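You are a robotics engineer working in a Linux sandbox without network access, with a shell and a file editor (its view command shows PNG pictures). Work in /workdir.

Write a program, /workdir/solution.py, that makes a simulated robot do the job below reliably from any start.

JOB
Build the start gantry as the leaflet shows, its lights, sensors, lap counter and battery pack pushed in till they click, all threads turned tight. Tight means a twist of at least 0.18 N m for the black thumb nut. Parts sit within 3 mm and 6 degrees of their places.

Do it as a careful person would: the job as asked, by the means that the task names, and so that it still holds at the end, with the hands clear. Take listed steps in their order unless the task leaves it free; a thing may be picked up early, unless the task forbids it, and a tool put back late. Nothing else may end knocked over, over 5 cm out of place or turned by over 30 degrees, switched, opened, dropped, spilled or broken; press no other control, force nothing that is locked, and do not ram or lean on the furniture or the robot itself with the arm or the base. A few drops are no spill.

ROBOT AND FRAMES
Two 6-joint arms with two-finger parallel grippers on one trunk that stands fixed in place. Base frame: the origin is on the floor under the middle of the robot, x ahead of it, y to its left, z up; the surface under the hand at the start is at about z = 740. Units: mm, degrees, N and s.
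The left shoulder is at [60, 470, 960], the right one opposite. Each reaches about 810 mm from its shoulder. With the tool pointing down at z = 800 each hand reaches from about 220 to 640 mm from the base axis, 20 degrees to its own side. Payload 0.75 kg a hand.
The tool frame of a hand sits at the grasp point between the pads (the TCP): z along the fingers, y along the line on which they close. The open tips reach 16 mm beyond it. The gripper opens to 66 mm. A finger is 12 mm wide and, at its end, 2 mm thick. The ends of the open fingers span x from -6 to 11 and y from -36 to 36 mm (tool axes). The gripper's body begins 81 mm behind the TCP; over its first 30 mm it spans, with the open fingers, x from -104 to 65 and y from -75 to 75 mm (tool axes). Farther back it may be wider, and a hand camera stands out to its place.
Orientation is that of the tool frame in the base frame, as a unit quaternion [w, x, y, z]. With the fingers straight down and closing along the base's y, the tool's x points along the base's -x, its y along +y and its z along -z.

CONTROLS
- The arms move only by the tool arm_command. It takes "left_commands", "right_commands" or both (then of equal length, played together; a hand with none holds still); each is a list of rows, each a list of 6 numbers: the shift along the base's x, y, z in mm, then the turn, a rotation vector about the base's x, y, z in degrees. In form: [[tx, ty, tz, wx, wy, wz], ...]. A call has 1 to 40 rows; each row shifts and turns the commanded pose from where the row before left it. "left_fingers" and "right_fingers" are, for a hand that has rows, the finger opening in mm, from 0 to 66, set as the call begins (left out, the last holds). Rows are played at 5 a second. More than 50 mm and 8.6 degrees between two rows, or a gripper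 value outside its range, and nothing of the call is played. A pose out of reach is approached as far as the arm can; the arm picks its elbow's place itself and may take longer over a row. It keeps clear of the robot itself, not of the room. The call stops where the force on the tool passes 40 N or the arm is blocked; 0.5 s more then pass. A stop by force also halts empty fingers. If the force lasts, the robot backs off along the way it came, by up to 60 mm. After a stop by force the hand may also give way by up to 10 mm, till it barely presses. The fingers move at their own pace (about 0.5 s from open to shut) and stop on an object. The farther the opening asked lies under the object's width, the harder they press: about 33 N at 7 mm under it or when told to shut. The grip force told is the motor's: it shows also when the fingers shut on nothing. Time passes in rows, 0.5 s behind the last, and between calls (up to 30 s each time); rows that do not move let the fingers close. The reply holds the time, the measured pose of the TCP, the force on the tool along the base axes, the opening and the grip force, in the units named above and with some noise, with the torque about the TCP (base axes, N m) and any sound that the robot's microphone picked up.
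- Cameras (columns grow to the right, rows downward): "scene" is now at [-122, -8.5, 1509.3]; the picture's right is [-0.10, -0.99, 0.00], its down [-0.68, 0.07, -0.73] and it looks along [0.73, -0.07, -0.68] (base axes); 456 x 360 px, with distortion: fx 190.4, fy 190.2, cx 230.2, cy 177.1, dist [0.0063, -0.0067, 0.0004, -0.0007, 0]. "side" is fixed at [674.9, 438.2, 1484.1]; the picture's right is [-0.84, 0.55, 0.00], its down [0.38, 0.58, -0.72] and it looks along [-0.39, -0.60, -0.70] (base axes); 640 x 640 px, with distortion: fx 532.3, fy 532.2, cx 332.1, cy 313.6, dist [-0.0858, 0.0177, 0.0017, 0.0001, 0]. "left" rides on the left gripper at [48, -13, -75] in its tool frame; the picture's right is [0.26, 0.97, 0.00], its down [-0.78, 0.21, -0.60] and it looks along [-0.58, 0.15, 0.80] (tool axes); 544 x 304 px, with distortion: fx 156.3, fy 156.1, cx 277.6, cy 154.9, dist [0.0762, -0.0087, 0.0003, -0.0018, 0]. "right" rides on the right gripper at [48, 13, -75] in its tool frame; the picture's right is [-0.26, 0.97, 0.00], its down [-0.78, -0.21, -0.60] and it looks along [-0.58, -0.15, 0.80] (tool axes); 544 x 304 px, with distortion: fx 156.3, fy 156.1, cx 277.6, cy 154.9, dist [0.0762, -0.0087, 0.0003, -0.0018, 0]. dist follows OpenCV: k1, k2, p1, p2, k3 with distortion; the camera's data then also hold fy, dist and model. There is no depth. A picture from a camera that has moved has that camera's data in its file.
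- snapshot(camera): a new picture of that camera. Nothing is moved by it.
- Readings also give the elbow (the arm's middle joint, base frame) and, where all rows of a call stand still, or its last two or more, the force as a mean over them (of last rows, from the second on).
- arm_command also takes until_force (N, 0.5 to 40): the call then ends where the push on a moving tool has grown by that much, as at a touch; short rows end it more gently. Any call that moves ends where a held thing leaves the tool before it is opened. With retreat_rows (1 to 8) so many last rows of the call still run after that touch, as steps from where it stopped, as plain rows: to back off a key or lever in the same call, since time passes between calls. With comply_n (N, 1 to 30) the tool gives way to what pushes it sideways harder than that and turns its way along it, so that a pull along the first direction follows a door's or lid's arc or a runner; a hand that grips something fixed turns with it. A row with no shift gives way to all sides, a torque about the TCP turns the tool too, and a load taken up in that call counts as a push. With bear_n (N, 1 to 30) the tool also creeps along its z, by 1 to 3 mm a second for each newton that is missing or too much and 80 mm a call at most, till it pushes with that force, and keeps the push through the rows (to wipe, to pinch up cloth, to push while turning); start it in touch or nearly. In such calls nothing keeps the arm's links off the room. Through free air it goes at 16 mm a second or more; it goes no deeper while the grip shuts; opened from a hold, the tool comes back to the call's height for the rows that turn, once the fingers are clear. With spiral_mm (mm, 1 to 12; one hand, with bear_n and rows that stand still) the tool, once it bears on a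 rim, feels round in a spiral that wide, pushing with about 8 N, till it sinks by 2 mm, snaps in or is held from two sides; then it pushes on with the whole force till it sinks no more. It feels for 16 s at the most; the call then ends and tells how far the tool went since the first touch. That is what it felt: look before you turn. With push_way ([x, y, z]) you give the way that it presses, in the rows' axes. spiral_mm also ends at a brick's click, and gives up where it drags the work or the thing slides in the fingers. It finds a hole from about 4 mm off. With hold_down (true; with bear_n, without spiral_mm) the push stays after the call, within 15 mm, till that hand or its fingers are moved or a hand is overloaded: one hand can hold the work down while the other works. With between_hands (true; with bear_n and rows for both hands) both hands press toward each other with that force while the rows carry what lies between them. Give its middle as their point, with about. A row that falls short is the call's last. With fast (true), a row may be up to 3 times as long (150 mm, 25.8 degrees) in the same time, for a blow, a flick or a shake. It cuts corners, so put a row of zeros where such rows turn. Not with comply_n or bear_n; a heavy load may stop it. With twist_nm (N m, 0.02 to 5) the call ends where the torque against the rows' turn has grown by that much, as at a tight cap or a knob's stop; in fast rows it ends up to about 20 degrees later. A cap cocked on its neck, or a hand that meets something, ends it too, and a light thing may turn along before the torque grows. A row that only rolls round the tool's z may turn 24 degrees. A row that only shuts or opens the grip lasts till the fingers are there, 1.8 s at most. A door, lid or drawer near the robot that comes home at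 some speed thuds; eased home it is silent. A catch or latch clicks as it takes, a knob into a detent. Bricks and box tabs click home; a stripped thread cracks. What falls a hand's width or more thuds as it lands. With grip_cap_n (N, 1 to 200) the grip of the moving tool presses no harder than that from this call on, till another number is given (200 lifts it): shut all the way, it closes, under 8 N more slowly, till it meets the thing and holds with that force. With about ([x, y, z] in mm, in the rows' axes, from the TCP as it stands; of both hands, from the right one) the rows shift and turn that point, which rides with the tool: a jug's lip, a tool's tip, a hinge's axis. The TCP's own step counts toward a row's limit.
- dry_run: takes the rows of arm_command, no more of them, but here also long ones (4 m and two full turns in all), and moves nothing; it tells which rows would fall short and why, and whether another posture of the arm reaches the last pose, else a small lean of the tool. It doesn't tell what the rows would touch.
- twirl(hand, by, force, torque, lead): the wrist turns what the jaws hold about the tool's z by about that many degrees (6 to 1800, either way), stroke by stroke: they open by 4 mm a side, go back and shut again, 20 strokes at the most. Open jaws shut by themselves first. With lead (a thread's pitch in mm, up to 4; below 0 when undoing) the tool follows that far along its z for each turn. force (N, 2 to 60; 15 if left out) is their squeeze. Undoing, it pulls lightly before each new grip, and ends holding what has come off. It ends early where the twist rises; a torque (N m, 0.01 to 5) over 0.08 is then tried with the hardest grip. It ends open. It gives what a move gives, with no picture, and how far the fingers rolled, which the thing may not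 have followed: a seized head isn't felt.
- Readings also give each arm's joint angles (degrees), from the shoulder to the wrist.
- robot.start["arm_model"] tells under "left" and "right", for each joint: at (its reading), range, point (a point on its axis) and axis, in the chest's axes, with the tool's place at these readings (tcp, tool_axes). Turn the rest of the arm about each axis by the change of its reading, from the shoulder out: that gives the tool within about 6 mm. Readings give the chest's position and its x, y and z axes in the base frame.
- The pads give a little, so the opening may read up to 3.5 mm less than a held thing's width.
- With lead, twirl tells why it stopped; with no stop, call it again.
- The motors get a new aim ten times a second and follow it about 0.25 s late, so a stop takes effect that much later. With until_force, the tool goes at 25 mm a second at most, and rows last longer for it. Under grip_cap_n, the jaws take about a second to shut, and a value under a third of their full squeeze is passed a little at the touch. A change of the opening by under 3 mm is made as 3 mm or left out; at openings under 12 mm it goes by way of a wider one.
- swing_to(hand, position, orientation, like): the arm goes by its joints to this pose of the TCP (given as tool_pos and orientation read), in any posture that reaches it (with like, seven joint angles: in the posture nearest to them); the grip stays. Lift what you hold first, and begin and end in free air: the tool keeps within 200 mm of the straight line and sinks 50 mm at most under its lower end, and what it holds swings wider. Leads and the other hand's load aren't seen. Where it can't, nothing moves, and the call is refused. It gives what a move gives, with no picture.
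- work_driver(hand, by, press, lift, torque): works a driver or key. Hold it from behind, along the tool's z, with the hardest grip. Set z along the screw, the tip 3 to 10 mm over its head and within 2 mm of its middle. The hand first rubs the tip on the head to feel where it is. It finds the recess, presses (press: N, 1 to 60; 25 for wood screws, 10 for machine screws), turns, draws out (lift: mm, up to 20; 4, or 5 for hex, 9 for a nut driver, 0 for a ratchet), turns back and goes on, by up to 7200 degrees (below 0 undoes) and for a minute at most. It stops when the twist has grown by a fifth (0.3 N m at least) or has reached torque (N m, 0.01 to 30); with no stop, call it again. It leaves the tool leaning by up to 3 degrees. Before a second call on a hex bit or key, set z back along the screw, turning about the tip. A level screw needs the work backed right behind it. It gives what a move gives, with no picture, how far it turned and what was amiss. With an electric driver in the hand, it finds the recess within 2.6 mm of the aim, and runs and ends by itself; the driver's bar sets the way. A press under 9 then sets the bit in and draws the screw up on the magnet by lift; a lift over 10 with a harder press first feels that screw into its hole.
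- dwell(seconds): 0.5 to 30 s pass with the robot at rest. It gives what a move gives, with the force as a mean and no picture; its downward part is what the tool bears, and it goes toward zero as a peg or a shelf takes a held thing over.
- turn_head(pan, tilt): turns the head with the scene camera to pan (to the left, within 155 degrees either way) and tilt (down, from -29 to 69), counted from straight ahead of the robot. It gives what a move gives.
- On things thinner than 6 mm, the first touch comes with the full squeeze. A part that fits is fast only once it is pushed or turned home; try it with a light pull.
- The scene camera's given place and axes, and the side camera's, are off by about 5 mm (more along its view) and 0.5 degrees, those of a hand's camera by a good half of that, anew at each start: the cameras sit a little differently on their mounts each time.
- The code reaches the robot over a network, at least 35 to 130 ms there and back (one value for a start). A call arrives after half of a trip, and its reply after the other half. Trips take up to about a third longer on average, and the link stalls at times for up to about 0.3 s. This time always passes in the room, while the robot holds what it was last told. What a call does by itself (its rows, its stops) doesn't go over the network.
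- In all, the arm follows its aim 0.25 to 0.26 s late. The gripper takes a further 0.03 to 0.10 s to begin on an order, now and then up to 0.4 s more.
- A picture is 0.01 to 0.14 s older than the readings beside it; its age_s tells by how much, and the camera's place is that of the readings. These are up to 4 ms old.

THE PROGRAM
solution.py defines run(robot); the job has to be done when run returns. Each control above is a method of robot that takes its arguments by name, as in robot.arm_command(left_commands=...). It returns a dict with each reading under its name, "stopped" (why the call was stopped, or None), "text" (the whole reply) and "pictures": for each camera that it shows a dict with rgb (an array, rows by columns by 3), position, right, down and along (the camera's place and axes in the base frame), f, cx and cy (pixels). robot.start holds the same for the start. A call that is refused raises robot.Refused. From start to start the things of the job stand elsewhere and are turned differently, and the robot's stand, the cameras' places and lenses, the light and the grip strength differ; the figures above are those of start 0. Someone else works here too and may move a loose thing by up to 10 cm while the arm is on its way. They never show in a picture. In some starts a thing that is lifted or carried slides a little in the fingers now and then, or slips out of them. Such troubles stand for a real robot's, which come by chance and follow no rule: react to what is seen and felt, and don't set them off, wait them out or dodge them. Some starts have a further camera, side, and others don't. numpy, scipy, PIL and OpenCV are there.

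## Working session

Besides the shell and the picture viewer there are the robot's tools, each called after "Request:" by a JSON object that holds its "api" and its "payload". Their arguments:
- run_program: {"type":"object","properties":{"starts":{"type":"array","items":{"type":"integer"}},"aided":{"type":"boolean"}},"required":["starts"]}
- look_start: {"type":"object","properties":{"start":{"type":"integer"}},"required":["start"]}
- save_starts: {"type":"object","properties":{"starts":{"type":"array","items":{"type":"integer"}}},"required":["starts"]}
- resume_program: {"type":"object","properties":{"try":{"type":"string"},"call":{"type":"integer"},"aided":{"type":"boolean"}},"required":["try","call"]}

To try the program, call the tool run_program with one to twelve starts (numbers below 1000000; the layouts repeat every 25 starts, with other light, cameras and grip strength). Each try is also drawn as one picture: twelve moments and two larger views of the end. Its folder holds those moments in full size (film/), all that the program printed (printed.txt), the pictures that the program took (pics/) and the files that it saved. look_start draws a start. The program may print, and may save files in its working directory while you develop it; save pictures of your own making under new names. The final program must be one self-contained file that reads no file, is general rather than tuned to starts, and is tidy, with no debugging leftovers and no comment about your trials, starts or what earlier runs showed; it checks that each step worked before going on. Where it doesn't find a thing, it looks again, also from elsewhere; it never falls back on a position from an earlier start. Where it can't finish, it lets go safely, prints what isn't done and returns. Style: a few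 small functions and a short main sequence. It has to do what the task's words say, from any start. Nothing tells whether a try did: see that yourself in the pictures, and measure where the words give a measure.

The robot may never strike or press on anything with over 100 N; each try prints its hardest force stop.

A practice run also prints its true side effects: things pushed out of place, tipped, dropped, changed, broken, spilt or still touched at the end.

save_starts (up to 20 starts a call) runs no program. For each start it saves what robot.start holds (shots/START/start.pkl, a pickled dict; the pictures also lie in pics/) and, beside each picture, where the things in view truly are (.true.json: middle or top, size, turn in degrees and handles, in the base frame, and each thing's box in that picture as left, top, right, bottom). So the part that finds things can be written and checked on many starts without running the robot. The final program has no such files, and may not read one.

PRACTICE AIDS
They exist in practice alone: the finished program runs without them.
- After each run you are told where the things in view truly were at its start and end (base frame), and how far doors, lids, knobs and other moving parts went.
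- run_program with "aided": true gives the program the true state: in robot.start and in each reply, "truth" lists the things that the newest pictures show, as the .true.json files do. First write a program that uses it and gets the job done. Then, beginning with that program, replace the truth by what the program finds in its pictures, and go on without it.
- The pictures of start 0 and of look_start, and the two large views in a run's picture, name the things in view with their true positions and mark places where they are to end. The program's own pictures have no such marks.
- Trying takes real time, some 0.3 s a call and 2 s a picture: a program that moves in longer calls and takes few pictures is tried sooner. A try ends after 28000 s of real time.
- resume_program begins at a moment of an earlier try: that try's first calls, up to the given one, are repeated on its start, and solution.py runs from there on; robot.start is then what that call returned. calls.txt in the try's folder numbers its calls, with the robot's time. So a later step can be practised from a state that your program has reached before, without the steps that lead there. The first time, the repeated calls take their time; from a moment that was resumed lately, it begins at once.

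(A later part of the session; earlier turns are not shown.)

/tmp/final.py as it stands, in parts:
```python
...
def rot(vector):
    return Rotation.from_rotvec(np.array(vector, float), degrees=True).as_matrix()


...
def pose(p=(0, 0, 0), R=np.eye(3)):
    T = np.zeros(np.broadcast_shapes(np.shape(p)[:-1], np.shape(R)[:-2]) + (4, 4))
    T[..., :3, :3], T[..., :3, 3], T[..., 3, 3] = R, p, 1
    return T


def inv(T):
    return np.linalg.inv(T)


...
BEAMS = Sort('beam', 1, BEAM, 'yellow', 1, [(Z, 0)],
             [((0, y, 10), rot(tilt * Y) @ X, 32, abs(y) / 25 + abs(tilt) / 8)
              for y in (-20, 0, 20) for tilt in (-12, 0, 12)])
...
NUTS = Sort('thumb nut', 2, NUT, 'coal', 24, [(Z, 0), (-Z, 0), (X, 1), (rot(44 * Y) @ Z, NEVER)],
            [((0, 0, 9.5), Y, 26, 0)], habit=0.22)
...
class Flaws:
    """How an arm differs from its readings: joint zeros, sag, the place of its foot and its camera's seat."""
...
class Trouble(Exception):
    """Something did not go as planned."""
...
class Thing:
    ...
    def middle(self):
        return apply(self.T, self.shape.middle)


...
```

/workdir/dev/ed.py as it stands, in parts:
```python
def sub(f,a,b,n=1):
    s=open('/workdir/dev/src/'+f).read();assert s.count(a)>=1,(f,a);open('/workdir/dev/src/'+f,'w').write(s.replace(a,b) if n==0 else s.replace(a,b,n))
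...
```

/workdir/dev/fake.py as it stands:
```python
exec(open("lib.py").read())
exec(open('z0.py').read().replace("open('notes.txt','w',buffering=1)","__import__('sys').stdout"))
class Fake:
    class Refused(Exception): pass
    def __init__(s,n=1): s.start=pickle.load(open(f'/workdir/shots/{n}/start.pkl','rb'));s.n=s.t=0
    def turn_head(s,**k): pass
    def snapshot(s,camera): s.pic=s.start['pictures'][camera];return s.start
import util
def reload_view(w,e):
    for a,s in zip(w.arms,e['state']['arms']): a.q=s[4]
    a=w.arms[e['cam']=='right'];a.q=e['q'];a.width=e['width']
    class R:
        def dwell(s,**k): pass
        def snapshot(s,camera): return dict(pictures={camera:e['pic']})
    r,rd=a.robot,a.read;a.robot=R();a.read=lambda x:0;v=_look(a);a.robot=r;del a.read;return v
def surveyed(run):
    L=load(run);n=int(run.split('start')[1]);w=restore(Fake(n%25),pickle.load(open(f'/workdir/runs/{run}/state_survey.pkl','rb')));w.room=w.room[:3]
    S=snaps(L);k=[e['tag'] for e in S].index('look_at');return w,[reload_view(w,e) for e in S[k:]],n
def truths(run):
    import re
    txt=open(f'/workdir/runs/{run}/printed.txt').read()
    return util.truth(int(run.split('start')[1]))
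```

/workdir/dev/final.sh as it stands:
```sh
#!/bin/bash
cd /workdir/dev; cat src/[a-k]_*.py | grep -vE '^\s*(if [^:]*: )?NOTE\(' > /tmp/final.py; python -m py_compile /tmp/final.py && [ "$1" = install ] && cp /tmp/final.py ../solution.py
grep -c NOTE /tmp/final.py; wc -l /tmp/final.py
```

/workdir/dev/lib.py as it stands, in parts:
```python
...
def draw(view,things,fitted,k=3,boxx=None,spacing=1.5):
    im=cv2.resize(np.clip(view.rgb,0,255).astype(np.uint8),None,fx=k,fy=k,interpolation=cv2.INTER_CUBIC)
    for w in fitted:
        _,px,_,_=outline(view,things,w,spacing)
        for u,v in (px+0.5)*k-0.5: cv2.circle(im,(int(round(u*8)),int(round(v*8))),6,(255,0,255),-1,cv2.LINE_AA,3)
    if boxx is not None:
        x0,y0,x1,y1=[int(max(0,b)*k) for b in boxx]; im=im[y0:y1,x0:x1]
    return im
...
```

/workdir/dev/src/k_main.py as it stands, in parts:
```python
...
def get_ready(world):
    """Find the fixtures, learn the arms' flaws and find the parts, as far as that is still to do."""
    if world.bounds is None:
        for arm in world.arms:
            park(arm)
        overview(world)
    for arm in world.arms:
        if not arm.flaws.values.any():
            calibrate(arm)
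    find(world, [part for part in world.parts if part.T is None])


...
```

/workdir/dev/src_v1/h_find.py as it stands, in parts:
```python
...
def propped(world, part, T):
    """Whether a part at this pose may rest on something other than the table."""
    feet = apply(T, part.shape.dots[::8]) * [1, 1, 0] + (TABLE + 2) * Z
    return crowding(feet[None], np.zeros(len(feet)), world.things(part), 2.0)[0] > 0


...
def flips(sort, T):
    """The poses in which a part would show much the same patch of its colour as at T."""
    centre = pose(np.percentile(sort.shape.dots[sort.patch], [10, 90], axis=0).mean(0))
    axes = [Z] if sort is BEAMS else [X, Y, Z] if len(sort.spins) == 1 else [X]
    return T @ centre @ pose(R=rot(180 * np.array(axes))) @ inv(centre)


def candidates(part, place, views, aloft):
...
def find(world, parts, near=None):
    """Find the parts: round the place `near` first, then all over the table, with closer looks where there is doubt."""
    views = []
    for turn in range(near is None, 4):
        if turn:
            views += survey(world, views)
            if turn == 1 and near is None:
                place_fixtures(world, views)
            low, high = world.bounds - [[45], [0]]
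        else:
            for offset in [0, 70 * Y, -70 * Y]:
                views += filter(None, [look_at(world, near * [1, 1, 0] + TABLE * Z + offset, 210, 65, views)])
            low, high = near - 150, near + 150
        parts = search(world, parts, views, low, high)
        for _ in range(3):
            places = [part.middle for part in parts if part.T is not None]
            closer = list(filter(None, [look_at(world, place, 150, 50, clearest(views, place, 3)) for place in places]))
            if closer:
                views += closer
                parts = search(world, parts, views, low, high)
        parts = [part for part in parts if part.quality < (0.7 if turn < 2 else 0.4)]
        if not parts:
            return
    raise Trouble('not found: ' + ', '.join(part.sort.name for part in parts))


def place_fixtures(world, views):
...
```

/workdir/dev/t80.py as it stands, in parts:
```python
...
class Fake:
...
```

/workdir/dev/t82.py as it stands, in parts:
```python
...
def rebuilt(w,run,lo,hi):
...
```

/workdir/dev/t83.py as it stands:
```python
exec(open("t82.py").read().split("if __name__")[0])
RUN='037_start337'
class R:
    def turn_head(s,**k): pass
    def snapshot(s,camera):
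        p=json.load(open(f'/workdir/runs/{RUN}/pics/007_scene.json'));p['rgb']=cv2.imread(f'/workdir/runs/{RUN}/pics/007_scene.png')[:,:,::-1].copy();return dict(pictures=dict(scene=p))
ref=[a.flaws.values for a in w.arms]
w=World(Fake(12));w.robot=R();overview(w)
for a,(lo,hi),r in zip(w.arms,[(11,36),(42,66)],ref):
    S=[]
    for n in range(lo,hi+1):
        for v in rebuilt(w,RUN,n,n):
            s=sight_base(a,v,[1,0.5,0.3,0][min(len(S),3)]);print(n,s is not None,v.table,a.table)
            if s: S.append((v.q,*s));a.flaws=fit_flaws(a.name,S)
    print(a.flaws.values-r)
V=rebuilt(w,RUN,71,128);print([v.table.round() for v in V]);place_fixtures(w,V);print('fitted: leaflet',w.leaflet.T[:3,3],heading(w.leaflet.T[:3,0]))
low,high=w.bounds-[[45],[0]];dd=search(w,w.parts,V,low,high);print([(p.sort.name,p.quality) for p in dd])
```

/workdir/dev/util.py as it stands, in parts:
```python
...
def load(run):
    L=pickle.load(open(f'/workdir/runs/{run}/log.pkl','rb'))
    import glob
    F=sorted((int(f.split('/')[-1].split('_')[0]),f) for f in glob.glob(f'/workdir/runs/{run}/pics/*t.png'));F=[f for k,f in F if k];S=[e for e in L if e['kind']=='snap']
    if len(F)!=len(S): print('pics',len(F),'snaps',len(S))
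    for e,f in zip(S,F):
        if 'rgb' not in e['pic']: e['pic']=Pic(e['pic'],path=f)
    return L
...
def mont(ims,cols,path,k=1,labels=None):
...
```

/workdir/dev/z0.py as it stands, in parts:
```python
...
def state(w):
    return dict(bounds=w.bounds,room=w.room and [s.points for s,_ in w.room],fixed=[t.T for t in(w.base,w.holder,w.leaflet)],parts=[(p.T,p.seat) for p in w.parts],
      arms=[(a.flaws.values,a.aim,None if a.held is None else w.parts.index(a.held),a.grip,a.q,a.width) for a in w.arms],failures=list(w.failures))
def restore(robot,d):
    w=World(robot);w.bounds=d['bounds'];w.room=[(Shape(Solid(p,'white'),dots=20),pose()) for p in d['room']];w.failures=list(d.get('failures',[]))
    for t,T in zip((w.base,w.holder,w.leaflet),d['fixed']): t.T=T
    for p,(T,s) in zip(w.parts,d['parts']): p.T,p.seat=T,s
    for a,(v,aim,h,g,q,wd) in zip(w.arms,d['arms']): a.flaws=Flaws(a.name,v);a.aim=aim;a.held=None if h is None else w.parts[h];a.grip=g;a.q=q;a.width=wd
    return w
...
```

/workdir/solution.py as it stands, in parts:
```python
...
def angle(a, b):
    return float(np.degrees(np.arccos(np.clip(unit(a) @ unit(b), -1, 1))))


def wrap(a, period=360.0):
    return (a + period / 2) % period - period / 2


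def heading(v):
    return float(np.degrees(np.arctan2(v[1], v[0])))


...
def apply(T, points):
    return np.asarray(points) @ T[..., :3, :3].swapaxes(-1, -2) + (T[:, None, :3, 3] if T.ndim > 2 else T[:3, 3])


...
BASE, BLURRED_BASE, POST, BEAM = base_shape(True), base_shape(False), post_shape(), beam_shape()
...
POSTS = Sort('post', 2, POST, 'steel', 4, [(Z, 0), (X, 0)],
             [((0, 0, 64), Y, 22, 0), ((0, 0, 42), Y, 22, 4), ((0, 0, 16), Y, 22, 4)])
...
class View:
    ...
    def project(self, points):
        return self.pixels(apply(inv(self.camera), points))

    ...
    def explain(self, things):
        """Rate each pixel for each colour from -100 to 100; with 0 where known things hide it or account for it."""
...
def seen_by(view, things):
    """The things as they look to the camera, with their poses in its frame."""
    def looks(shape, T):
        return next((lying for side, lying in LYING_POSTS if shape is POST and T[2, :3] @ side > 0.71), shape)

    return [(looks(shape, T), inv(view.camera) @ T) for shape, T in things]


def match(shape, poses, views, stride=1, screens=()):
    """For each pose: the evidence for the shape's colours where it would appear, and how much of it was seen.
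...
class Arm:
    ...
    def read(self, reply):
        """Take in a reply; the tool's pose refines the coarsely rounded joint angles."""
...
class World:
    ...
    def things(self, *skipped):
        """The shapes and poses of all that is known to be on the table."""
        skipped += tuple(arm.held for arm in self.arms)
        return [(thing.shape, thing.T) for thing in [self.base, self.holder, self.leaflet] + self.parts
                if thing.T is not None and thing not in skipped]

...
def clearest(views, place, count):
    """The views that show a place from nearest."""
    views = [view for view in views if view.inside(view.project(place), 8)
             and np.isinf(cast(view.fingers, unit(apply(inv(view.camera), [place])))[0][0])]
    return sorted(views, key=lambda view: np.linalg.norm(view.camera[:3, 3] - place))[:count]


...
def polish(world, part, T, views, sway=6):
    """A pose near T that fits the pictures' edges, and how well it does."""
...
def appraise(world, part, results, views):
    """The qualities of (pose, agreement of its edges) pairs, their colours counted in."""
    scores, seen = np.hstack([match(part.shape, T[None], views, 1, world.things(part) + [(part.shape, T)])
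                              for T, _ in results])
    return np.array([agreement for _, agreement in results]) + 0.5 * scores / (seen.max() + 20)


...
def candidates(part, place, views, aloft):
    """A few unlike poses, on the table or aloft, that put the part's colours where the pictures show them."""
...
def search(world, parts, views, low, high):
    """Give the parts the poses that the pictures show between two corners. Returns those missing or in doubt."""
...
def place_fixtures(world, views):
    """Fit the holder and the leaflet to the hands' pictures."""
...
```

```bash
cd /workdir/dev; grep -n "^def climb" -A22 ../solution.py; grep -n "^POSTS\|^POST \|^POST=" -A6 ../solution.py | head -40; grep -n "PALETTE =" -B3 -A22 ../solution.py; grep -n "^def classify" -A22 ../solution.py; cat > t84.py <<'E'
exec(open("t83.py").read().split("V=rebuilt(w,RUN,71")[0])
pickle.dump(state(w),open('/tmp/s337.pkl','wb'))
_g=gatherings
def gatherings(world,sort,*a):
    f=_g(world,sort,*a)
    if sort is POSTS: print('   gather',[p.round().astype(int).tolist() for p in f])
    return f
def NOTE(*a):
    if 'post' in str(a[:2]): print(*a)
for lo,hi in [(71,128),(206,254),(326,380)]:
    V=rebuilt(w,RUN,lo,hi);print([v.n for v in V]);place_fixtures(w,V);print('fitted: leaflet',w.leaflet.T[:3,3],heading(w.leaflet.T[:3,0]))
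    low,high=w.bounds-[[45],[0]];dd=search(w,w.parts,V,low,high);print([(p.sort.name,p.quality) for p in dd])
E
python3 t84.py | tail -32 | cut -c1-260
```

```text
462:def climb(shape, poses, views, spread, rounds=9, brood=24):
463-    """Improve each pose by random steps about the shape's middle, of shrinking size. Returns the best first."""
464-    centre, rng = pose(shape.middle), np.random.default_rng(0)
465-    poses = poses @ centre
466-    for size in np.geomspace(1, 0.15, rounds):
467-        steps = rng.normal(size=(len(poses), brood, 6)) * size * np.asarray(spread)
468-        steps[:, 0] = 0
469-        trials = nudged(np.repeat(poses, brood, 0), steps.reshape(-1, 6))
470-        scores = match(shape, trials @ inv(centre), views)[0].reshape(-1, brood)
471-        poses = trials.reshape(-1, brood, 4, 4)[np.arange(len(poses)), scores.argmax(1)]
472-    return poses[np.argsort(-scores.max(1))] @ inv(centre)
473-
474-
475-def cast(things, rays):
476-    """For camera rays and (shape, pose in the camera's frame) pairs: depth, thing, solid and colour hit first."""
477-    depth = np.full(len(rays), np.inf)
478-    hit = np.tile([-1, -1, CODE['table']], (len(rays), 1))
479-    for i, (shape, T) in enumerate(things):
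480-        origin, local = inv(T)[:3, 3], rays @ T[:3, :3]
481-
482-        def passing(body, among):
483-            offset = body.middle - origin
484-            return among[offset @ offset - (local[among] @ offset) ** 2 < body.radius ** 2]
311:POSTS = Sort('post', 2, POST, 'steel', 4, [(Z, 0), (X, 0)],
312-             [((0, 0, 64), Y, 22, 0), ((0, 0, 42), Y, 22, 4), ((0, 0, 16), Y, 22, 4)])
313-NUTS = Sort('thumb nut', 2, NUT, 'coal', 24, [(Z, 0), (-Z, 0), (X, 1), (rot(44 * Y) @ Z, NEVER)],
314-            [((0, 0, 9.5), Y, 26, 0)], habit=0.22)
315-SORTS = [BEAMS, COUNTERS, BATTERIES, *LAMPS, SENSORS, POSTS, NUTS]
316-
317-
107-               blue=((42, 80, 150), 218, 22, (0.35, 2), (35, 400)),
108-               purple=((85, 42, 115), 275, 30, (0.28, 2), (25, 400)))
109-CODE = {name: i for i, name in enumerate(COLOURS)}
110:PALETTE = np.array([entry[0] for entry in COLOURS.values()], float)
111-
112-
113-class Solid:
114-    """A convex body. With `face` it is a print on a surface that looks that way."""
115-
116-    def __init__(self, points, colour, face=None, traced=True):
117-        points = np.asarray(points, float)
118-        if face is not None:
119-            points = np.vstack([points, points - 0.02 * np.asarray(face)])
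120-        hull = ConvexHull(points)
121-        planes = hull.equations
122-        self.points, self.colour, self.flat = points[hull.vertices], CODE[colour], face is not None
123-        self.planes = planes[np.unique(planes.round(4) + 0.0, axis=0, return_index=True)[1]]
124-        self.middle = (points.min(0) + points.max(0)) / 2
125-        self.radius = np.linalg.norm(points - self.middle, axis=1).max()
126-        self.half, self.round = points.max(0) - self.middle, len(points) > 40
127-        self.facets = np.concatenate([points[hull.simplices], planes[:, None, :3]], 1)
128-        self.edges = []
129-        for i, neighbours in enumerate(hull.neighbors if traced else []):
130-            for k, j in enumerate(neighbours):
131-                n, m = planes[i, :3], planes[j, :3]
132-                if i < j and n @ m < 0.9999 and (face is None or max(n @ face, m @ face) > 0.99):
331:def classify(rgb):
332-    """For each of the colours, how like it each pixel is, from -100 to 100."""
333-    hue, saturation, brightness = cv2.split(cv2.cvtColor(cv2.GaussianBlur(rgb, (0, 0), 0.6), cv2.COLOR_RGB2HSV))
334-    pale, richness = within(saturation, -1, 0.135, 0.04), saturation * np.maximum(brightness / 170, 1)
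335-    likeness = np.array([200 * np.maximum(within(wrap(hue - middle), -width, width, 6), pale)
336-                         * within(richness if rich[1] > 1 else saturation, *rich, 0.08)
337-                         * within(brightness, *bright, 24) - 100
338-                         for _, middle, width, rich, bright in COLOURS.values()], np.int8)
339-    table, wood, steel, coal = likeness[[CODE[name] for name in ('table', 'wood', 'steel', 'coal')]]
340-    backdrop = np.maximum(table, wood).clip(0) * (brightness > 60)
341-    likeness[CODE['mirror']] = np.maximum(np.minimum(table, 0), steel) // 3
342-    likeness[CODE['coal']] = np.minimum(coal, 200 * within(saturation * brightness, -9, 14, 5) - 100)
343-    likeness[CODE['red']:] = np.maximum(likeness[CODE['red']:], -25 - 0.75 * backdrop)
344-    return likeness
345-
346-
347-class View:
348-    """A picture with its lens and the pose of its camera."""
349-
350-    def __init__(self, picture, camera=None):
351-        self.rgb = np.asarray(picture['rgb'], np.float32)
352-        self.focal = np.array([picture['f'], picture.get('fy', picture['f'])])
353-        self.centre = np.array([picture['cx'], picture['cy']])
fitted: leaflet [ 548.64 -287.14  739.96] -1.3984732561326603
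   gather [[499, 196, 822], [351, 192, 822], [531, -272, 752], [175, 36, 822], [535, -488, 752], [531, -324, 752], [535, -464, 752], [543, -84, 752]]
    locate post 3 [ 0.9  -0.13 -0.16 -0.2  -0.3  -0.39] [-0.13 -0.16 -0.2  -0.3  -0.39]
    locate post 2 [ 1.01  0.18  0.32  0.12  0.17 -0.19] [ 0.18  0.32  0.12  0.17 -0.19]
  found post [(0.9, 1, 500, 198, 792), (1.01, 1, 350, 191, 793)]
[]
[206, 209, 212, 215, 219, 222, 225, 228, 231, 236, 239, 242, 245, 248, 251, 254]
fitted: leaflet [ 549.84 -289.56  739.96] -1.7466118716065249
   gather [[499, 200, 822], [351, 188, 822], [531, -488, 752], [531, -416, 752], [531, -264, 752], [527, -320, 759], [531, -452, 752], [535, -224, 752]]
    locate post 4 [ 0.84 -0.18 -0.22 -0.19 -0.19 -0.26] [-0.18 -0.22 -0.19 -0.19 -0.26]
    locate post 1 [ 0.79  0.16  0.01 -0.12 -0.25 -0.28] [ 0.16  0.01 -0.12 -0.25 -0.28]
    locate post 2 [ 0.38  0.52  0.49  0.34 -0.27 -0.09 -0.44 -0.04  0.07  0.27  0.4 ] [ 0.38  0.49  0.34 -0.27 -0.44 -0.04  0.07  0.27  0.4 ]
    locate post 4 [ 0.53  0.46  0.34  0.16  0.14  0.04  0.01  0.33  0.08 -0.68  0.63] [ 0.53  0.34  0.16  0.14  0.04  0.33  0.08 -0.68]
    locate post 4 [0.52 0.52 0.38 0.3  0.27 0.54] [0.52 0.38 0.3  0.27]
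    locate post 4 [0.56 0.56 0.25 0.14 0.25 0.56] [0.56 0.25 0.14 0.25 0.56]
    locate post 1 [0.53 0.56 0.16 0.2  0.32 0.57] [0.56 0.16 0.32]
    locate post 4 [0.52 0.5  0.46 0.37 0.23 0.55] [0.52 0.37 0.23]
  found post [(0.84, 1, 500, 198, 792), (0.79, 0, 350, 190, 793), (0.52, 0, 535, -445, 753), (0.63, 0, 532, -446, 751), (0.54, 0, 532, -289, 754), (0.56, 0, 532, -298, 753), (0.57, 0, 533, -423, 751), (0.55, 0, 533, -289, 753)]
[('post', np.float64(0.7949489377127574))]
[326, 329, 332, 335, 338, 341, 344, 347, 352, 356, 359, 362, 365, 368, 371, 374]
fitted: leaflet [ 546.79 -298.89  740.16] -0.7863226200699345
   gather [[475, 80, 822], [499, 200, 822], [523, -204, 759], [531, -180, 752], [543, -512, 759], [527, -228, 752], [531, -156, 752], [527, -260, 752]]
    locate post 4 [ 0.89  0.09 -0.25 -0.   -0.24  0.88 -0.18 -0.27 -0.21 -0.34  0.08] [ 0.09 -0.25 -0.   -0.24 -0.18 -0.27 -0.21 -0.34  0.08]
    locate post 2 [ 0.79  0.16  0.1   0.1   0.02 -0.18] [ 0.16  0.1   0.1   0.02 -0.18]
    locate post 4 [0.41 0.32 0.14 0.09 0.18 0.3 ] [0.32 0.14 0.09 0.18 0.3 ]
    locate post 4 [0.42 0.43 0.26 0.18 0.13 0.47] [0.43 0.26 0.18 0.13]
    locate post 4 [ 0.35  0.67  0.59  0.29  0.42  0.35  0.61  0.63  0.01 -0.74  0.59] [ 0.35  0.59  0.29  0.35  0.61  0.01 -0.74  0.59]
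    locate post 4 [0.4  0.36 0.35 0.25 0.19 0.33] [0.35 0.25 0.19 0.33]
    locate post 4 [ 0.28  0.4   0.25 -0.03  0.11 -0.49 -0.2  -0.2   0.25 -0.13  0.32] [ 0.28  0.25 -0.03  0.11 -0.49 -0.2   0.25 -0.13  0.32]
    locate post 4 [0.46 0.4  0.27 0.37 0.2  0.54] [0.46 0.27 0.37 0.2 ]
  found post [(0.89, 1, 474, 83, 799), (0.79, 0, 499, 198, 793), (0.41, 0, 527, -208, 753), (0.47, 0, 529, -196, 748), (0.67, 0, 600, -505, 752), (0.4, 0, 527, -213, 754), (0.4, 0, 527, -196, 753), (0.54, 0, 529, -336, 753)]
[('post', np.float64(0.7927326309343974))]
```

```bash
cd /workdir/dev; ./final.sh >/dev/null; cmp /tmp/final.py final_v2.py && echo "src == final"; nproc; cat > t85.py <<'E'
exec(open("t82.py").read().split("if __name__")[0])
RUN='037_start337'
d=pickle.load(open('/tmp/s337.pkl','rb'))
def NOTE(*a): pass
_g=gatherings;G=[]
def gatherings(world,sort,*a):
    f=_g(world,sort,*a);G[:]=f
    return f
for seed in map(int,sys.argv[1:]):
    rng=np.random.default_rng(seed)
    w=restore(Fake(12),d);w.room=w.room[:3]
    for a,t in zip(w.arms,([131.71,157.02,129.73],[133.62,153.83,124.83])): a.table=np.array(t);a.flaws=Flaws(a.name,a.flaws.values+0.02*rng.normal(size=21)*Flaws.SPREAD)
    V=rebuilt(w,RUN,71,128);place_fixtures(w,V);L=w.leaflet.T
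    for p,T in zip(w.parts,goodparts): p.T=None if p.sort in (POSTS,NUTS) else T
    low,high=w.bounds-[[45],[0]];P=[p for p in w.parts if p.sort is POSTS];search(w,P,V,low,high)
    V2=rebuilt(w,RUN,206,254);place_fixtures(w,V2)
    print(seed,'leaflet',L[:2,3],'%.1f'%heading(L[:3,0]),'again',w.leaflet.T[:2,3],[(round(p.quality,2),None if p.T is None else p.middle.round().tolist()) for p in P],[g.round().astype(int).tolist() for g in G[:2]],flush=True)
E
for k in 0 1 2 3; do python3 t85.py $((k*4)) $((k*4+1)) $((k*4+2)) $((k*4+3)) > /tmp/t85_$k.txt 2>&1 & done; wait; grep -hv "^replay\|^ \[" /tmp/t85_*.txt | sed 's/np.float64//g'
```

```text
src == final
2
0 leaflet [ 548.5  -287.44] -1.5 again [ 549.71 -288.76] [((0.89), [499.0, 198.0, 792.0]), ((1.01), [349.0, 190.0, 792.0])] [[499, 196, 822], [351, 192, 822]]
1 leaflet [ 549.74 -287.34] -1.4 again [ 551.08 -289.35] [((0.88), [499.0, 198.0, 792.0]), ((1.04), [349.0, 191.0, 792.0])] [[499, 196, 822], [351, 192, 822]]
2 leaflet [ 549.09 -288.3 ] -1.5 again [ 550.31 -289.35] [((0.87), [499.0, 198.0, 792.0]), ((1.04), [350.0, 191.0, 793.0])] [[499, 200, 822], [351, 192, 822]]
3 leaflet [ 548.79 -288.13] -1.4 again [ 549.95 -288.71] [((0.88), [500.0, 198.0, 793.0]), ((1.02), [350.0, 190.0, 793.0])] [[499, 196, 822], [351, 192, 822]]
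4 leaflet [ 549.5  -287.08] -1.6 again [ 550.77 -287.87] [((0.92), [500.0, 198.0, 792.0]), ((1.03), [350.0, 190.0, 792.0])] [[499, 196, 822], [351, 192, 822]]
5 leaflet [ 548.3  -287.35] -1.4 again [ 549.51 -289.39] [((0.88), [499.0, 199.0, 793.0]), ((1.02), [349.0, 191.0, 793.0])] [[499, 200, 822], [351, 192, 822]]
6 leaflet [ 549.03 -286.63] -1.4 again [ 550.31 -289.73] [((0.66), [535.0, -447.0, 753.0]), ((1.04), [349.0, 191.0, 793.0])] [[499, 196, 822], [351, 192, 822]]
7 leaflet [ 548.45 -287.15] -1.3 again [ 539.05 -289.09] [((0.87), [500.0, 198.0, 792.0]), ((1.02), [350.0, 191.0, 792.0])] [[499, 196, 822], [351, 192, 822]]
8 leaflet [ 549.45 -286.95] -1.5 again [ 540.08 -288.62] [((0.87), [501.0, 199.0, 792.0]), ((1.0), [351.0, 191.0, 792.0])] [[499, 200, 822], [355, 192, 822]]
9 leaflet [ 548.68 -287.85] -1.5 again [ 549.88 -289.32] [((0.89), [500.0, 199.0, 792.0]), ((1.03), [350.0, 191.0, 793.0])] [[499, 200, 822], [351, 192, 822]]
10 leaflet [ 549.34 -287.08] -1.5 again [ 550.59 -287.9 ] [((0.74), [582.0, -492.0, 752.0]), ((1.03), [350.0, 191.0, 793.0])] [[499, 196, 822], [351, 192, 822]]
11 leaflet [ 549.67 -287.16] -1.4 again [ 550.99 -287.56] [((0.88), [500.0, 198.0, 792.0]), ((1.02), [350.0, 191.0, 792.0])] [[499, 196, 822], [351, 192, 822]]
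12 leaflet [ 548.41 -286.89] -1.5 again [ 549.78 -287.7 ] [((0.87), [498.0, 198.0, 792.0]), ((1.01), [349.0, 191.0, 793.0])] [[499, 196, 822], [351, 192, 822]]
13 leaflet [ 547.37 -288.37] -1.4 again [ 538.01 -288.97] [((0.89), [499.0, 198.0, 793.0]), ((1.04), [349.0, 191.0, 793.0])] [[499, 196, 822], [351, 192, 822]]
14 leaflet [ 548.37 -289.71] -1.4 again [ 549.72 -289.02] [((0.87), [500.0, 199.0, 793.0]), ((1.04), [350.0, 192.0, 792.0])] [[499, 200, 822], [351, 192, 822]]
15 leaflet [ 548.98 -286.66] -1.6 again [ 550.18 -288.68] [((0.89), [500.0, 199.0, 792.0]), ((1.04), [350.0, 191.0, 793.0])] [[499, 196, 822], [351, 192, 822]]
```

```bash
cd /workdir/dev; grep -n "^def match" -A24 ../solution.py; grep -n "^def fit(" -A15 ../solution.py; grep -n "^POST = " -A8 ../solution.py;  grep -n "^class Sort" -A26 ../solution.py; cat > t86.py <<'E'
exec(open("t85.py").read().split("for seed in")[0])
def show(T): return [apply(T,POST.middle).round().astype(int).tolist(),int(angle(T[:3,2],Z)),int(wrap(heading(T[:3,0]),90))]
for seed in map(int,sys.argv[1:]):
    rng=np.random.default_rng(seed)
    w=restore(Fake(12),d);w.room=w.room[:3]
    for a,t in zip(w.arms,([131.71,157.02,129.73],[133.62,153.83,124.83])): a.table=np.array(t);a.flaws=Flaws(a.name,a.flaws.values+0.02*rng.normal(size=21)*Flaws.SPREAD)
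    V=rebuilt(w,RUN,71,128);place_fixtures(w,V)
    for p,T in zip(w.parts,goodparts): p.T=None if p.sort in (POSTS,NUTS) else T
    for v in V: v.explain(seen_by(v,w.things())+v.fingers)
    P=[p for p in w.parts if p.sort is POSTS][0];place=np.array([499.,196,822]);C=clearest(V,place,4);print(seed,[v.n for v in C])
    for T in candidates(P,place,C,False):
        R,a=polish(w,P,T,C);print('  ',show(T),match(POST,T[None],C)[0].round(),'->',show(R),round(a,2),appraise(w,P,[(R,a)],C))
    if seed==6:
        ims=[]
        T=[T for p,T in zip(w.parts,goodparts) if p.sort is POSTS and T[0,3]>450][0]
        for v in C:
            u=v.project(place);bx=[u[0]-60,u[1]-60,u[0]+60,u[1]+60]
            ims+=[draw(v,seen_by(v,[(POST,T)])+v.fingers,[],4,bx)]
        mont(ims,3,'../v/a.png')
E
python3 t86.py 0 6 10 | tail -n +3
```

```text
433:def match(shape, poses, views, stride=1, screens=()):
434-    """For each pose: the evidence for the shape's colours where it would appear, and how much of it was seen.
435-
436-    What lies behind the things `screens` is left out.
437-    """
438-    if len(poses) > 250:
439-        return np.hstack([match(shape, poses[i:i + 250], views, stride, screens) for i in range(0, len(poses), 250)])
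440-    score, seen = np.zeros((2, len(poses)))
441-    for view in views:
442-        T = (inv(view.camera) @ poses).astype(np.float32)
443-        points = apply(T, np.float32(shape.dots[::stride]))
444-        facing = -np.einsum('nmk,nmk->nm', np.float32(shape.normals[::stride]) @ T[:, :3, :3].swapaxes(1, 2), points)
445-        n, m = np.nonzero(facing > 0)
446-        points = points[n, m]
447-        pixels = view.pixels(points)
448-        areas = stride * shape.dot_area * view.focal[0] ** 2 * facing[n, m] / np.linalg.norm(points, axis=1) ** 3
449-        u, v = np.clip(pixels + 0.5, 0, view.size - 1).astype(int).T
450-        colours = shape.colours[stride * m]
451-        if shape is POST:
452-            upward = (poses[n, 2, :3] * shape.normals[stride * m]).sum(1) > 0.71
453-            colours[(colours == CODE['mirror']) & upward] = CODE['steel']
454-        values = 0.01 * view.evidence[colours, v, u] * view.inside(pixels, 0)
455-        if screens:
456-            values *= cast(seen_by(view, screens), unit(points))[0] > np.linalg.norm(points, axis=1) - 3
457-        score += np.bincount(n, areas * values, len(poses))
1127:def fit(world, things, views, frame, spread, reaches=(4, 3, 2), others=()):
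1128-    """The motion that lays the things' edges on the pictures' (spread about the frame), and how well they agree."""
1129-    others = world.things(*things) + list(others)
1130-    backdrops = [seen_by(view, others) + view.fingers for view in views]
1131-
1132-    def motion(x):
1133-        return frame @ pose(x[:3], rot(x[3:])) @ inv(frame)
1134-
1135-    def arrange(x):
1136-        moved = [(thing.shape, motion(x) @ thing.T) for thing in things]
1137-        return [seen_by(view, moved) + backdrop for view, backdrop in zip(views, backdrops)]
1138-
1139-    x, _, counts = fit_edges(views, arrange, range(len(things)), spread, reaches, 2.0)
1140-    return motion(x), counts.prod(1).sum() / (counts[:, 0].sum() + 8)
1141-
1142-
283:class Sort:
284-    """What the parts of one kind share.
285-
286-    colour is the one to look for; fold is the symmetry about z; rests are the directions that may point up, each with
287-    the cost of setting the part down so; the first of them is likelier by `habit`; holds are (point, closing axis,
288-    width, cost) for the fingers.
289-    """
290-
291-    def __init__(self, name, count, shape, colour, fold, rests, holds, habit=0.04):
292-        self.name, self.count, self.shape, self.colour = name, count, shape, CODE[colour]
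293-        self.spins = pose(R=rot(np.outer(np.arange(fold) * 360 / fold, Z)))
294-        self.patch = np.flatnonzero(np.isin(shape.colours, [self.colour, CODE['mirror']]))
295-        self.rests, self.holds, self.habit = rests, holds, habit
296-
297-
298-NEVER = np.inf
299-BEAMS = Sort('beam', 1, BEAM, 'yellow', 1, [(Z, 0)],
300-             [((0, y, 10), rot(tilt * Y) @ X, 32, abs(y) / 25 + abs(tilt) / 8)
301-              for y in (-20, 0, 20) for tilt in (-12, 0, 12)])
302-COUNTERS = Sort('lap counter', 1, COUNTER, 'orange', 1, [(X, 0), (-X, 0), (Y, 1), (-Y, 1), (-Z, 0.5), (Z, 2.5)],
303-                [((0, 0, 30), Y, 54, 0), ((0, 0, 23), Z, 46, 0.5), *[((0, y, 31), X, 18, 1) for y in (-14, 0, 14)]])
304-BATTERIES = Sort('battery pack', 1, BATTERY, 'purple', 1, [(-X, 0), (X, 0), (Y, 0.2), (-Y, 0.2), (Z, 0.7), (-Z, 0.7)],
305-                 [((0, 0, 24), Y, 26.5, 0), ((0, 0, 35), Y, 26.5, 0),
306-                  ((0, 0, 33), X, 17.5, 0), ((0, 0, 24), Z, 48, 0.5)])
307-LAMPS = [Sort(colour + ' light', 1, shape, colour, 24, [(rot(4 * Y) @ X, 0.5), (Z, NEVER)],
308-              [((0, 0, 30), Y, 22, 0), ((0, 0, 22), Z, 44, 0.5)]) for colour, shape in LIGHTS.items()]
309-SENSORS = Sort('lane sensor', 2, SENSOR, 'blue', 24, [(X, 0.5), (rot(-11 * Y) @ X, NEVER), (-Z, NEVER), (Z, NEVER)],
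0 [87, 80, 71]
   [[499, 198, 793], 0, 0] [638.] -> [[499, 198, 792], 0, 9] 0.73 [1.1]
   [[489, 177, 751], 89, -15] [-843.] -> [[487, 175, 751], 90, 38] 0.15 [-0.11]
   [[495, 199, 751], 89, -16] [-962.] -> [[494, 200, 751], 89, 9] 0.15 [-0.13]
   [[520, 183, 751], 89, 29] [-1185.] -> [[521, 182, 752], 90, 36] 0.07 [-0.26]
   [[525, 235, 751], 89, 42] [-1291.] -> [[528, 237, 751], 90, -25] 0.07 [-0.28]
6 [87, 80, 71]
   [[499, 199, 793], 0, -28] [448.] -> [[498, 200, 793], 0, -20] 0.31 [0.5]
   [[488, 174, 751], 89, -14] [-850.] -> [[487, 175, 751], 90, -35] 0.15 [-0.1]
   [[495, 198, 751], 89, -16] [-972.] -> [[494, 199, 751], 89, 33] 0.15 [-0.12]
   [[526, 185, 751], 89, 35] [-1208.] -> [[524, 184, 751], 90, 39] 0.08 [-0.26]
   [[525, 235, 751], 89, 42] [-1294.] -> [[528, 238, 751], 89, 22] 0.08 [-0.27]
10 [87, 80, 71]
   [[499, 199, 793], 0, -35] [409.] -> [[501, 199, 792], 0, 19] 0.58 [0.9]
   [[489, 176, 751], 89, -15] [-843.] -> [[488, 175, 751], 90, 8] 0.16 [-0.09]
   [[489, 182, 751], 89, -19] [-863.] -> [[488, 182, 752], 90, -36] 0.15 [-0.11]
   [[495, 199, 751], 89, -16] [-964.] -> [[494, 200, 751], 89, -7] 0.14 [-0.13]
   [[522, 184, 751], 89, 29] [-1186.] -> [[522, 182, 752], 90, 39] 0.08 [-0.26]
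```

View /workdir/v/a.png

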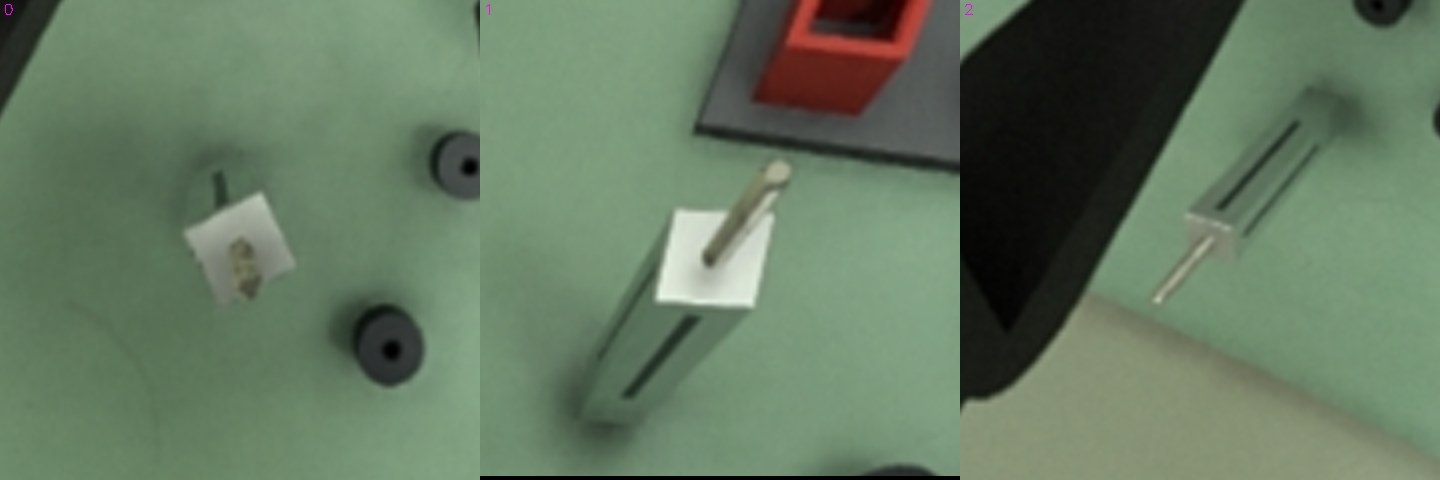

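```bash
cd /workdir/dev; cp -r src src_v2; cat ed.py; grep -n "flips(\|\.quality\|oddness(" src/*.py; grep -n "^def locate" -A24 src/*.py | cut -d- -f3- | head -30; sed -n 786,797p ../solution.py
```

```text
def sub(f,a,b,n=1):
    s=open('/workdir/dev/src/'+f).read();assert s.count(a)>=1,(f,a);open('/workdir/dev/src/'+f,'w').write(s.replace(a,b) if n==0 else s.replace(a,b,n))
def between(f,a,b,new):
    s=open('/workdir/dev/src/'+f).read();i=s.index(a);j=s.index(b,i+1) if b else len(s);open('/workdir/dev/src/'+f,'w').write(s[:i]+new+s[j:])
src/f_world.py:26:        self.quality, self.lost, self.losses, self.fallen = 0, False, 0, False
src/h_find.py:107:def oddness(part, poses):
src/h_find.py:112:def flips(sort, T):
src/h_find.py:123:    scores -= 2 * scores.max() * oddness(part, poses)
src/h_find.py:142:    results += [polish(world, part, T, views) for T in flips(sort, best)]
src/h_find.py:144:    qualities = appraise(world, part, results, views) - oddness(part, poses)
src/h_find.py:155:        part.T, part.quality = None, 0
src/h_find.py:172:                part.T, part.quality = T, quality
src/h_find.py:198:        parts = [part for part in parts if part.quality < (0.7 if turn < 2 else 0.4)]
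src/j_skills.py:137:    part.quality, part.T, _ = max(results, key=lambda result: result[0])
src/j_skills.py:231:    if part.quality < 0.42 - 0.08 * part.losses:
src/h_find.py:131:def locate(world, part, place, views):
    """The quality of the pose that best explains the pictures with the part's colour about here, that pose, and whether
    it is beyond doubt."""
    sort, views = part.sort, clearest(views, place, 4)
    if not views:
        return 0, None, False
    poses = candidates(part, place, views, False)
    if propped(world, part, poses[0]):
        poses += candidates(part, place, views, True)
    results = [polish(world, part, T, views) for T in poses]
    best = results[appraise(world, part, results, views).argmax()][0]
    results += [polish(world, part, T, views) for T in flips(sort, best)]
    poses = np.array([T for T, _ in results])
    qualities = appraise(world, part, results, views) - oddness(part, poses)
    quality, T = qualities.max(), poses[qualities.argmax()]
    rivals = qualities[~alike(sort, poses, T)]
    NOTE('    locate', sort.name, len(views), qualities, rivals)
    clear = (rivals < quality - 2.2 / part.shape.radius).all() and len(views) > 1 + 2 * propped(world, part, T)
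    return quality, T, clear and quality > SURE


def search(world, parts, views, low, high):
    """Give the parts the poses that the pictures show between two corners. Returns those missing or in doubt."""
    for part in parts:
        part.T, part.quality = None, 0
class Thing:
    """A shape at a pose, None while unknown. A part has a sort too, and a seat on the base once it is put there."""

    def __init__(self, shape, sort=None):
        self.shape, self.sort, self.T, self.seat = shape, sort, None, None
        self.quality, self.lost, self.losses, self.fallen = 0, False, 0, False

    @property
    def middle(self):
        return apply(self.T, self.shape.middle)
```

```bash
cd /workdir/dev; python3 - <<'E'
from ed import *
sub('h_find.py',"""    axes = [Z] if sort is BEAMS else [X, Y, Z] if len(sort.spins) == 1 else [X]
    return T @ centre @ pose(R=rot(180 * np.array(axes))) @ inv(centre)
""","""    axes = [Z] if sort is BEAMS else [X, Y, Z] if len(sort.spins) == 1 else [X]
    turns = [180 * axis for axis in axes] + [30 * Z, 60 * Z] * (sort is POSTS)
    return T @ centre @ pose(R=rot(turns)) @ inv(centre)
""")
sub('h_find.py',"""    NOTE('    locate', sort.name, len(views), qualities, rivals)
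    clear = (rivals < quality - 2.2 / part.shape.radius).all() and len(views) > 1 + 2 * propped(world, part, T)
""","""    NOTE('    locate', sort.name, len(views), qualities, rivals)
    clear = (rivals < quality - 2.2 / part.shape.radius).all() and len(views) > 1 + 2 * propped(world, part, T)
    behind, aside, _ = apply(inv(world.leaflet.T) @ T, part.shape.middle)
    if sort is POSTS and behind > -25 and abs(aside) < 240:
        quality -= 0.3  # the leaflet's pale edges look much like a lying post
""")
sub('h_find.py',"""        if not parts:
            return
    raise Trouble('not found""","""        if not parts:
            return
        for part in parts:
            part.T = None
    raise Trouble('not found""")
sub('k_main.py',"find(world, [part for part in world.parts if part.T is None])","find(world, [part for part in world.parts if part.quality < 0.7])")
E
diff -r src_v2 src; for k in 0 1; do python3 t85.py $(seq $((k*10)) $((k*10+9))) > /tmp/t85_$k.txt 2>&1 & done; wait; grep -hv "^replay\|^ \[" /tmp/t85_[01].txt | sed 's/np.float64//g' | cut -d' ' -f1,9-30; cat bench.sh; head -20 t45.py; ls ../runs | grep -E "^03[0-4]" | tr '\n' ' '
```

```text
diff -r src_v2/h_find.py src/h_find.py
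116c116,117
<     return T @ centre @ pose(R=rot(180 * np.array(axes))) @ inv(centre)
---
>     turns = [180 * axis for axis in axes] + [30 * Z, 60 * Z] * (sort is POSTS)
>     return T @ centre @ pose(R=rot(turns)) @ inv(centre)
148a150,152
>     behind, aside, _ = apply(inv(world.leaflet.T) @ T, part.shape.middle)
>     if sort is POSTS and behind > -25 and abs(aside) < 240:
>         quality -= 0.3  # the leaflet's pale edges look much like a lying post
200a205,206
>         for part in parts:
>             part.T = None
diff -r src_v2/k_main.py src/k_main.py
23c23
<     find(world, [part for part in world.parts if part.T is None])
---
>     find(world, [part for part in world.parts if part.quality < 0.7])
0 [ 549.71 -288.76] [((0.91), [499.0, 198.0, 792.0]), ((1.07), [349.0, 190.0, 792.0])] [[499, 196, 822], [351, 192, 822]]
1 551.08 -289.35] [((0.88), [499.0, 198.0, 792.0]), ((1.05), [350.0, 191.0, 793.0])] [[499, 196, 822], [351, 192, 822]]
2 [ 550.31 -289.35] [((0.87), [499.0, 198.0, 792.0]), ((1.07), [350.0, 191.0, 793.0])] [[499, 200, 822], [351, 192, 822]]
3 549.95 -288.71] [((0.89), [499.0, 198.0, 793.0]), ((1.06), [350.0, 190.0, 793.0])] [[499, 196, 822], [351, 192, 822]]
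4 [ 550.77 -287.87] [((0.93), [500.0, 198.0, 792.0]), ((1.07), [350.0, 190.0, 792.0])] [[499, 196, 822], [351, 192, 822]]
5 [ 549.51 -289.39] [((0.93), [499.0, 199.0, 793.0]), ((1.06), [350.0, 191.0, 793.0])] [[499, 200, 822], [351, 192, 822]]
6 550.44 -287.63] [((0.92), [499.0, 198.0, 792.0]), ((1.04), [349.0, 191.0, 793.0])] [[499, 196, 822], [351, 192, 822]]
7 539.05 -289.09] [((0.89), [500.0, 198.0, 792.0]), ((1.05), [350.0, 191.0, 792.0])] [[499, 196, 822], [351, 192, 822]]
8 540.08 -288.62] [((0.88), [501.0, 199.0, 792.0]), ((1.07), [351.0, 191.0, 792.0])] [[499, 200, 822], [355, 192, 822]]
9 549.88 -289.32] [((0.93), [500.0, 199.0, 792.0]), ((1.07), [350.0, 191.0, 793.0])] [[499, 200, 822], [351, 192, 822]]
10 550.59 -287.9 ] [((0.9), [500.0, 198.0, 792.0]), ((1.06), [350.0, 191.0, 793.0])] [[499, 196, 822], [351, 192, 822]]
11 550.99 -287.56] [((0.89), [500.0, 198.0, 792.0]), ((1.06), [350.0, 191.0, 792.0])] [[499, 196, 822], [351, 192, 822]]
12 549.78 -287.7 ] [((0.87), [499.0, 198.0, 792.0]), ((1.07), [349.0, 191.0, 793.0])] [[499, 196, 822], [351, 192, 822]]
13 538.01 -288.97] [((0.94), [499.0, 198.0, 793.0]), ((1.05), [349.0, 191.0, 793.0])] [[499, 196, 822], [351, 192, 822]]
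14 549.72 -289.02] [((0.88), [500.0, 199.0, 792.0]), ((1.05), [350.0, 192.0, 792.0])] [[499, 200, 822], [351, 192, 822]]
15 550.18 -288.68] [((0.9), [500.0, 199.0, 792.0]), ((1.05), [350.0, 191.0, 793.0])] [[499, 196, 822], [351, 192, 822]]
16 550.32 -287.87] [((0.93), [499.0, 198.0, 792.0]), ((1.08), [349.0, 191.0, 793.0])] [[499, 196, 822], [351, 192, 822]]
17 539.69 -289.12] [((0.89), [500.0, 199.0, 793.0]), ((1.06), [350.0, 191.0, 792.0])] [[499, 200, 822], [351, 192, 822]]
18 550.17 -288.97] [((0.93), [499.0, 199.0, 792.0]), ((1.07), [350.0, 191.0, 793.0])] [[499, 200, 822], [351, 192, 822]]
19 [ 549.88 -289.63] [((0.85), [499.0, 198.0, 792.0]), ((1.06), [350.0, 191.0, 793.0])] [[499, 196, 822], [351, 192, 822]]
cd /workdir/runs; A=($(ls -d $@)); cd ../dev; h=$((${#A[@]}/2))
(python bench.py ${A[@]:0:$h} > /tmp/a.txt 2>&1 & python bench.py ${A[@]:$h} > /tmp/b.txt 2>&1; wait); cat /tmp/a.txt /tmp/b.txt
exec(open("fake.py").read())
import sys
def NOTE(*a): pass
def loaded(run):
    L=load(run);n=int(run.split('start')[1]);w=restore(Fake(n%25),pickle.load(open(f'/workdir/runs/{run}/state_0.pkl','rb')))
    S=snaps(L);tags=[e['tag'] for e in S];k=tags.index('look_at');m=tags.index('pick');return w,[reload_view(w,e) for e in S[k:m]],n
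if __name__=='__main__':
  for run in sys.argv[1:]:
    w,views,n=loaded(run)
    for p in [p for p in w.parts if p.sort is NUTS]:
        mid=apply(p.T,NUT.middle);vs=clearest(views,mid,4);out=[]
        for v in vs: v.explain(seen_by(v,w.things(p))+v.fingers)
        for up in (Z,-Z):
            T0=resting(NUT,align(up,Z),mid);T,a=polish(w,p,T0,vs);sc,seen=match(NUT,T[None],vs)
            out.append('a %.2f m %.2f dz %.1f'%(a,sc[0]/(seen[0]+20),T[2,3]-T0[2,3]))
        print(run,int(p.T[2,2].round()),mid.round(),out,[int(np.linalg.norm(v.camera[:3,3]-mid)) for v in vs])
032_start184 032_start185 032_start186 032_start188 032_start190 032_start192 032_start193 032_start195 032_start196 032_start197 033_start300 033_start301 033_start302 033_start303 033_start304 033_start305 033_start306 033_start307 033_start308 033_start309 033_start310 033_start311 034_start312 034_start313 034_start314 034_start315 034_start316 034_start317 034_start318 034_start319 034_start320 034_start329 034_start335 034_start336 
```

```bash
cd /workdir/dev; timeout 560 bash bench.sh "033_*" "034_*" | cut -c1-230
```

```text
(no output)
```

```bash
cd /workdir/dev; timeout 400 python3 dry.py 033_start300 | tail -1; ./final.sh; awk 'length>120' /tmp/final.py | wc -l; python3 unused.py
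```

```text
033_start300 t 1709 calls 803 cpu 111
0
2018 /tmp/final.py
0
long fit_edges 38
long plan 34
long pick 29
attrs set()
undefined {'least_squares', 'Rotation', 'cv2', 'suppress', 're', 'np', 'ConvexHull'}
```

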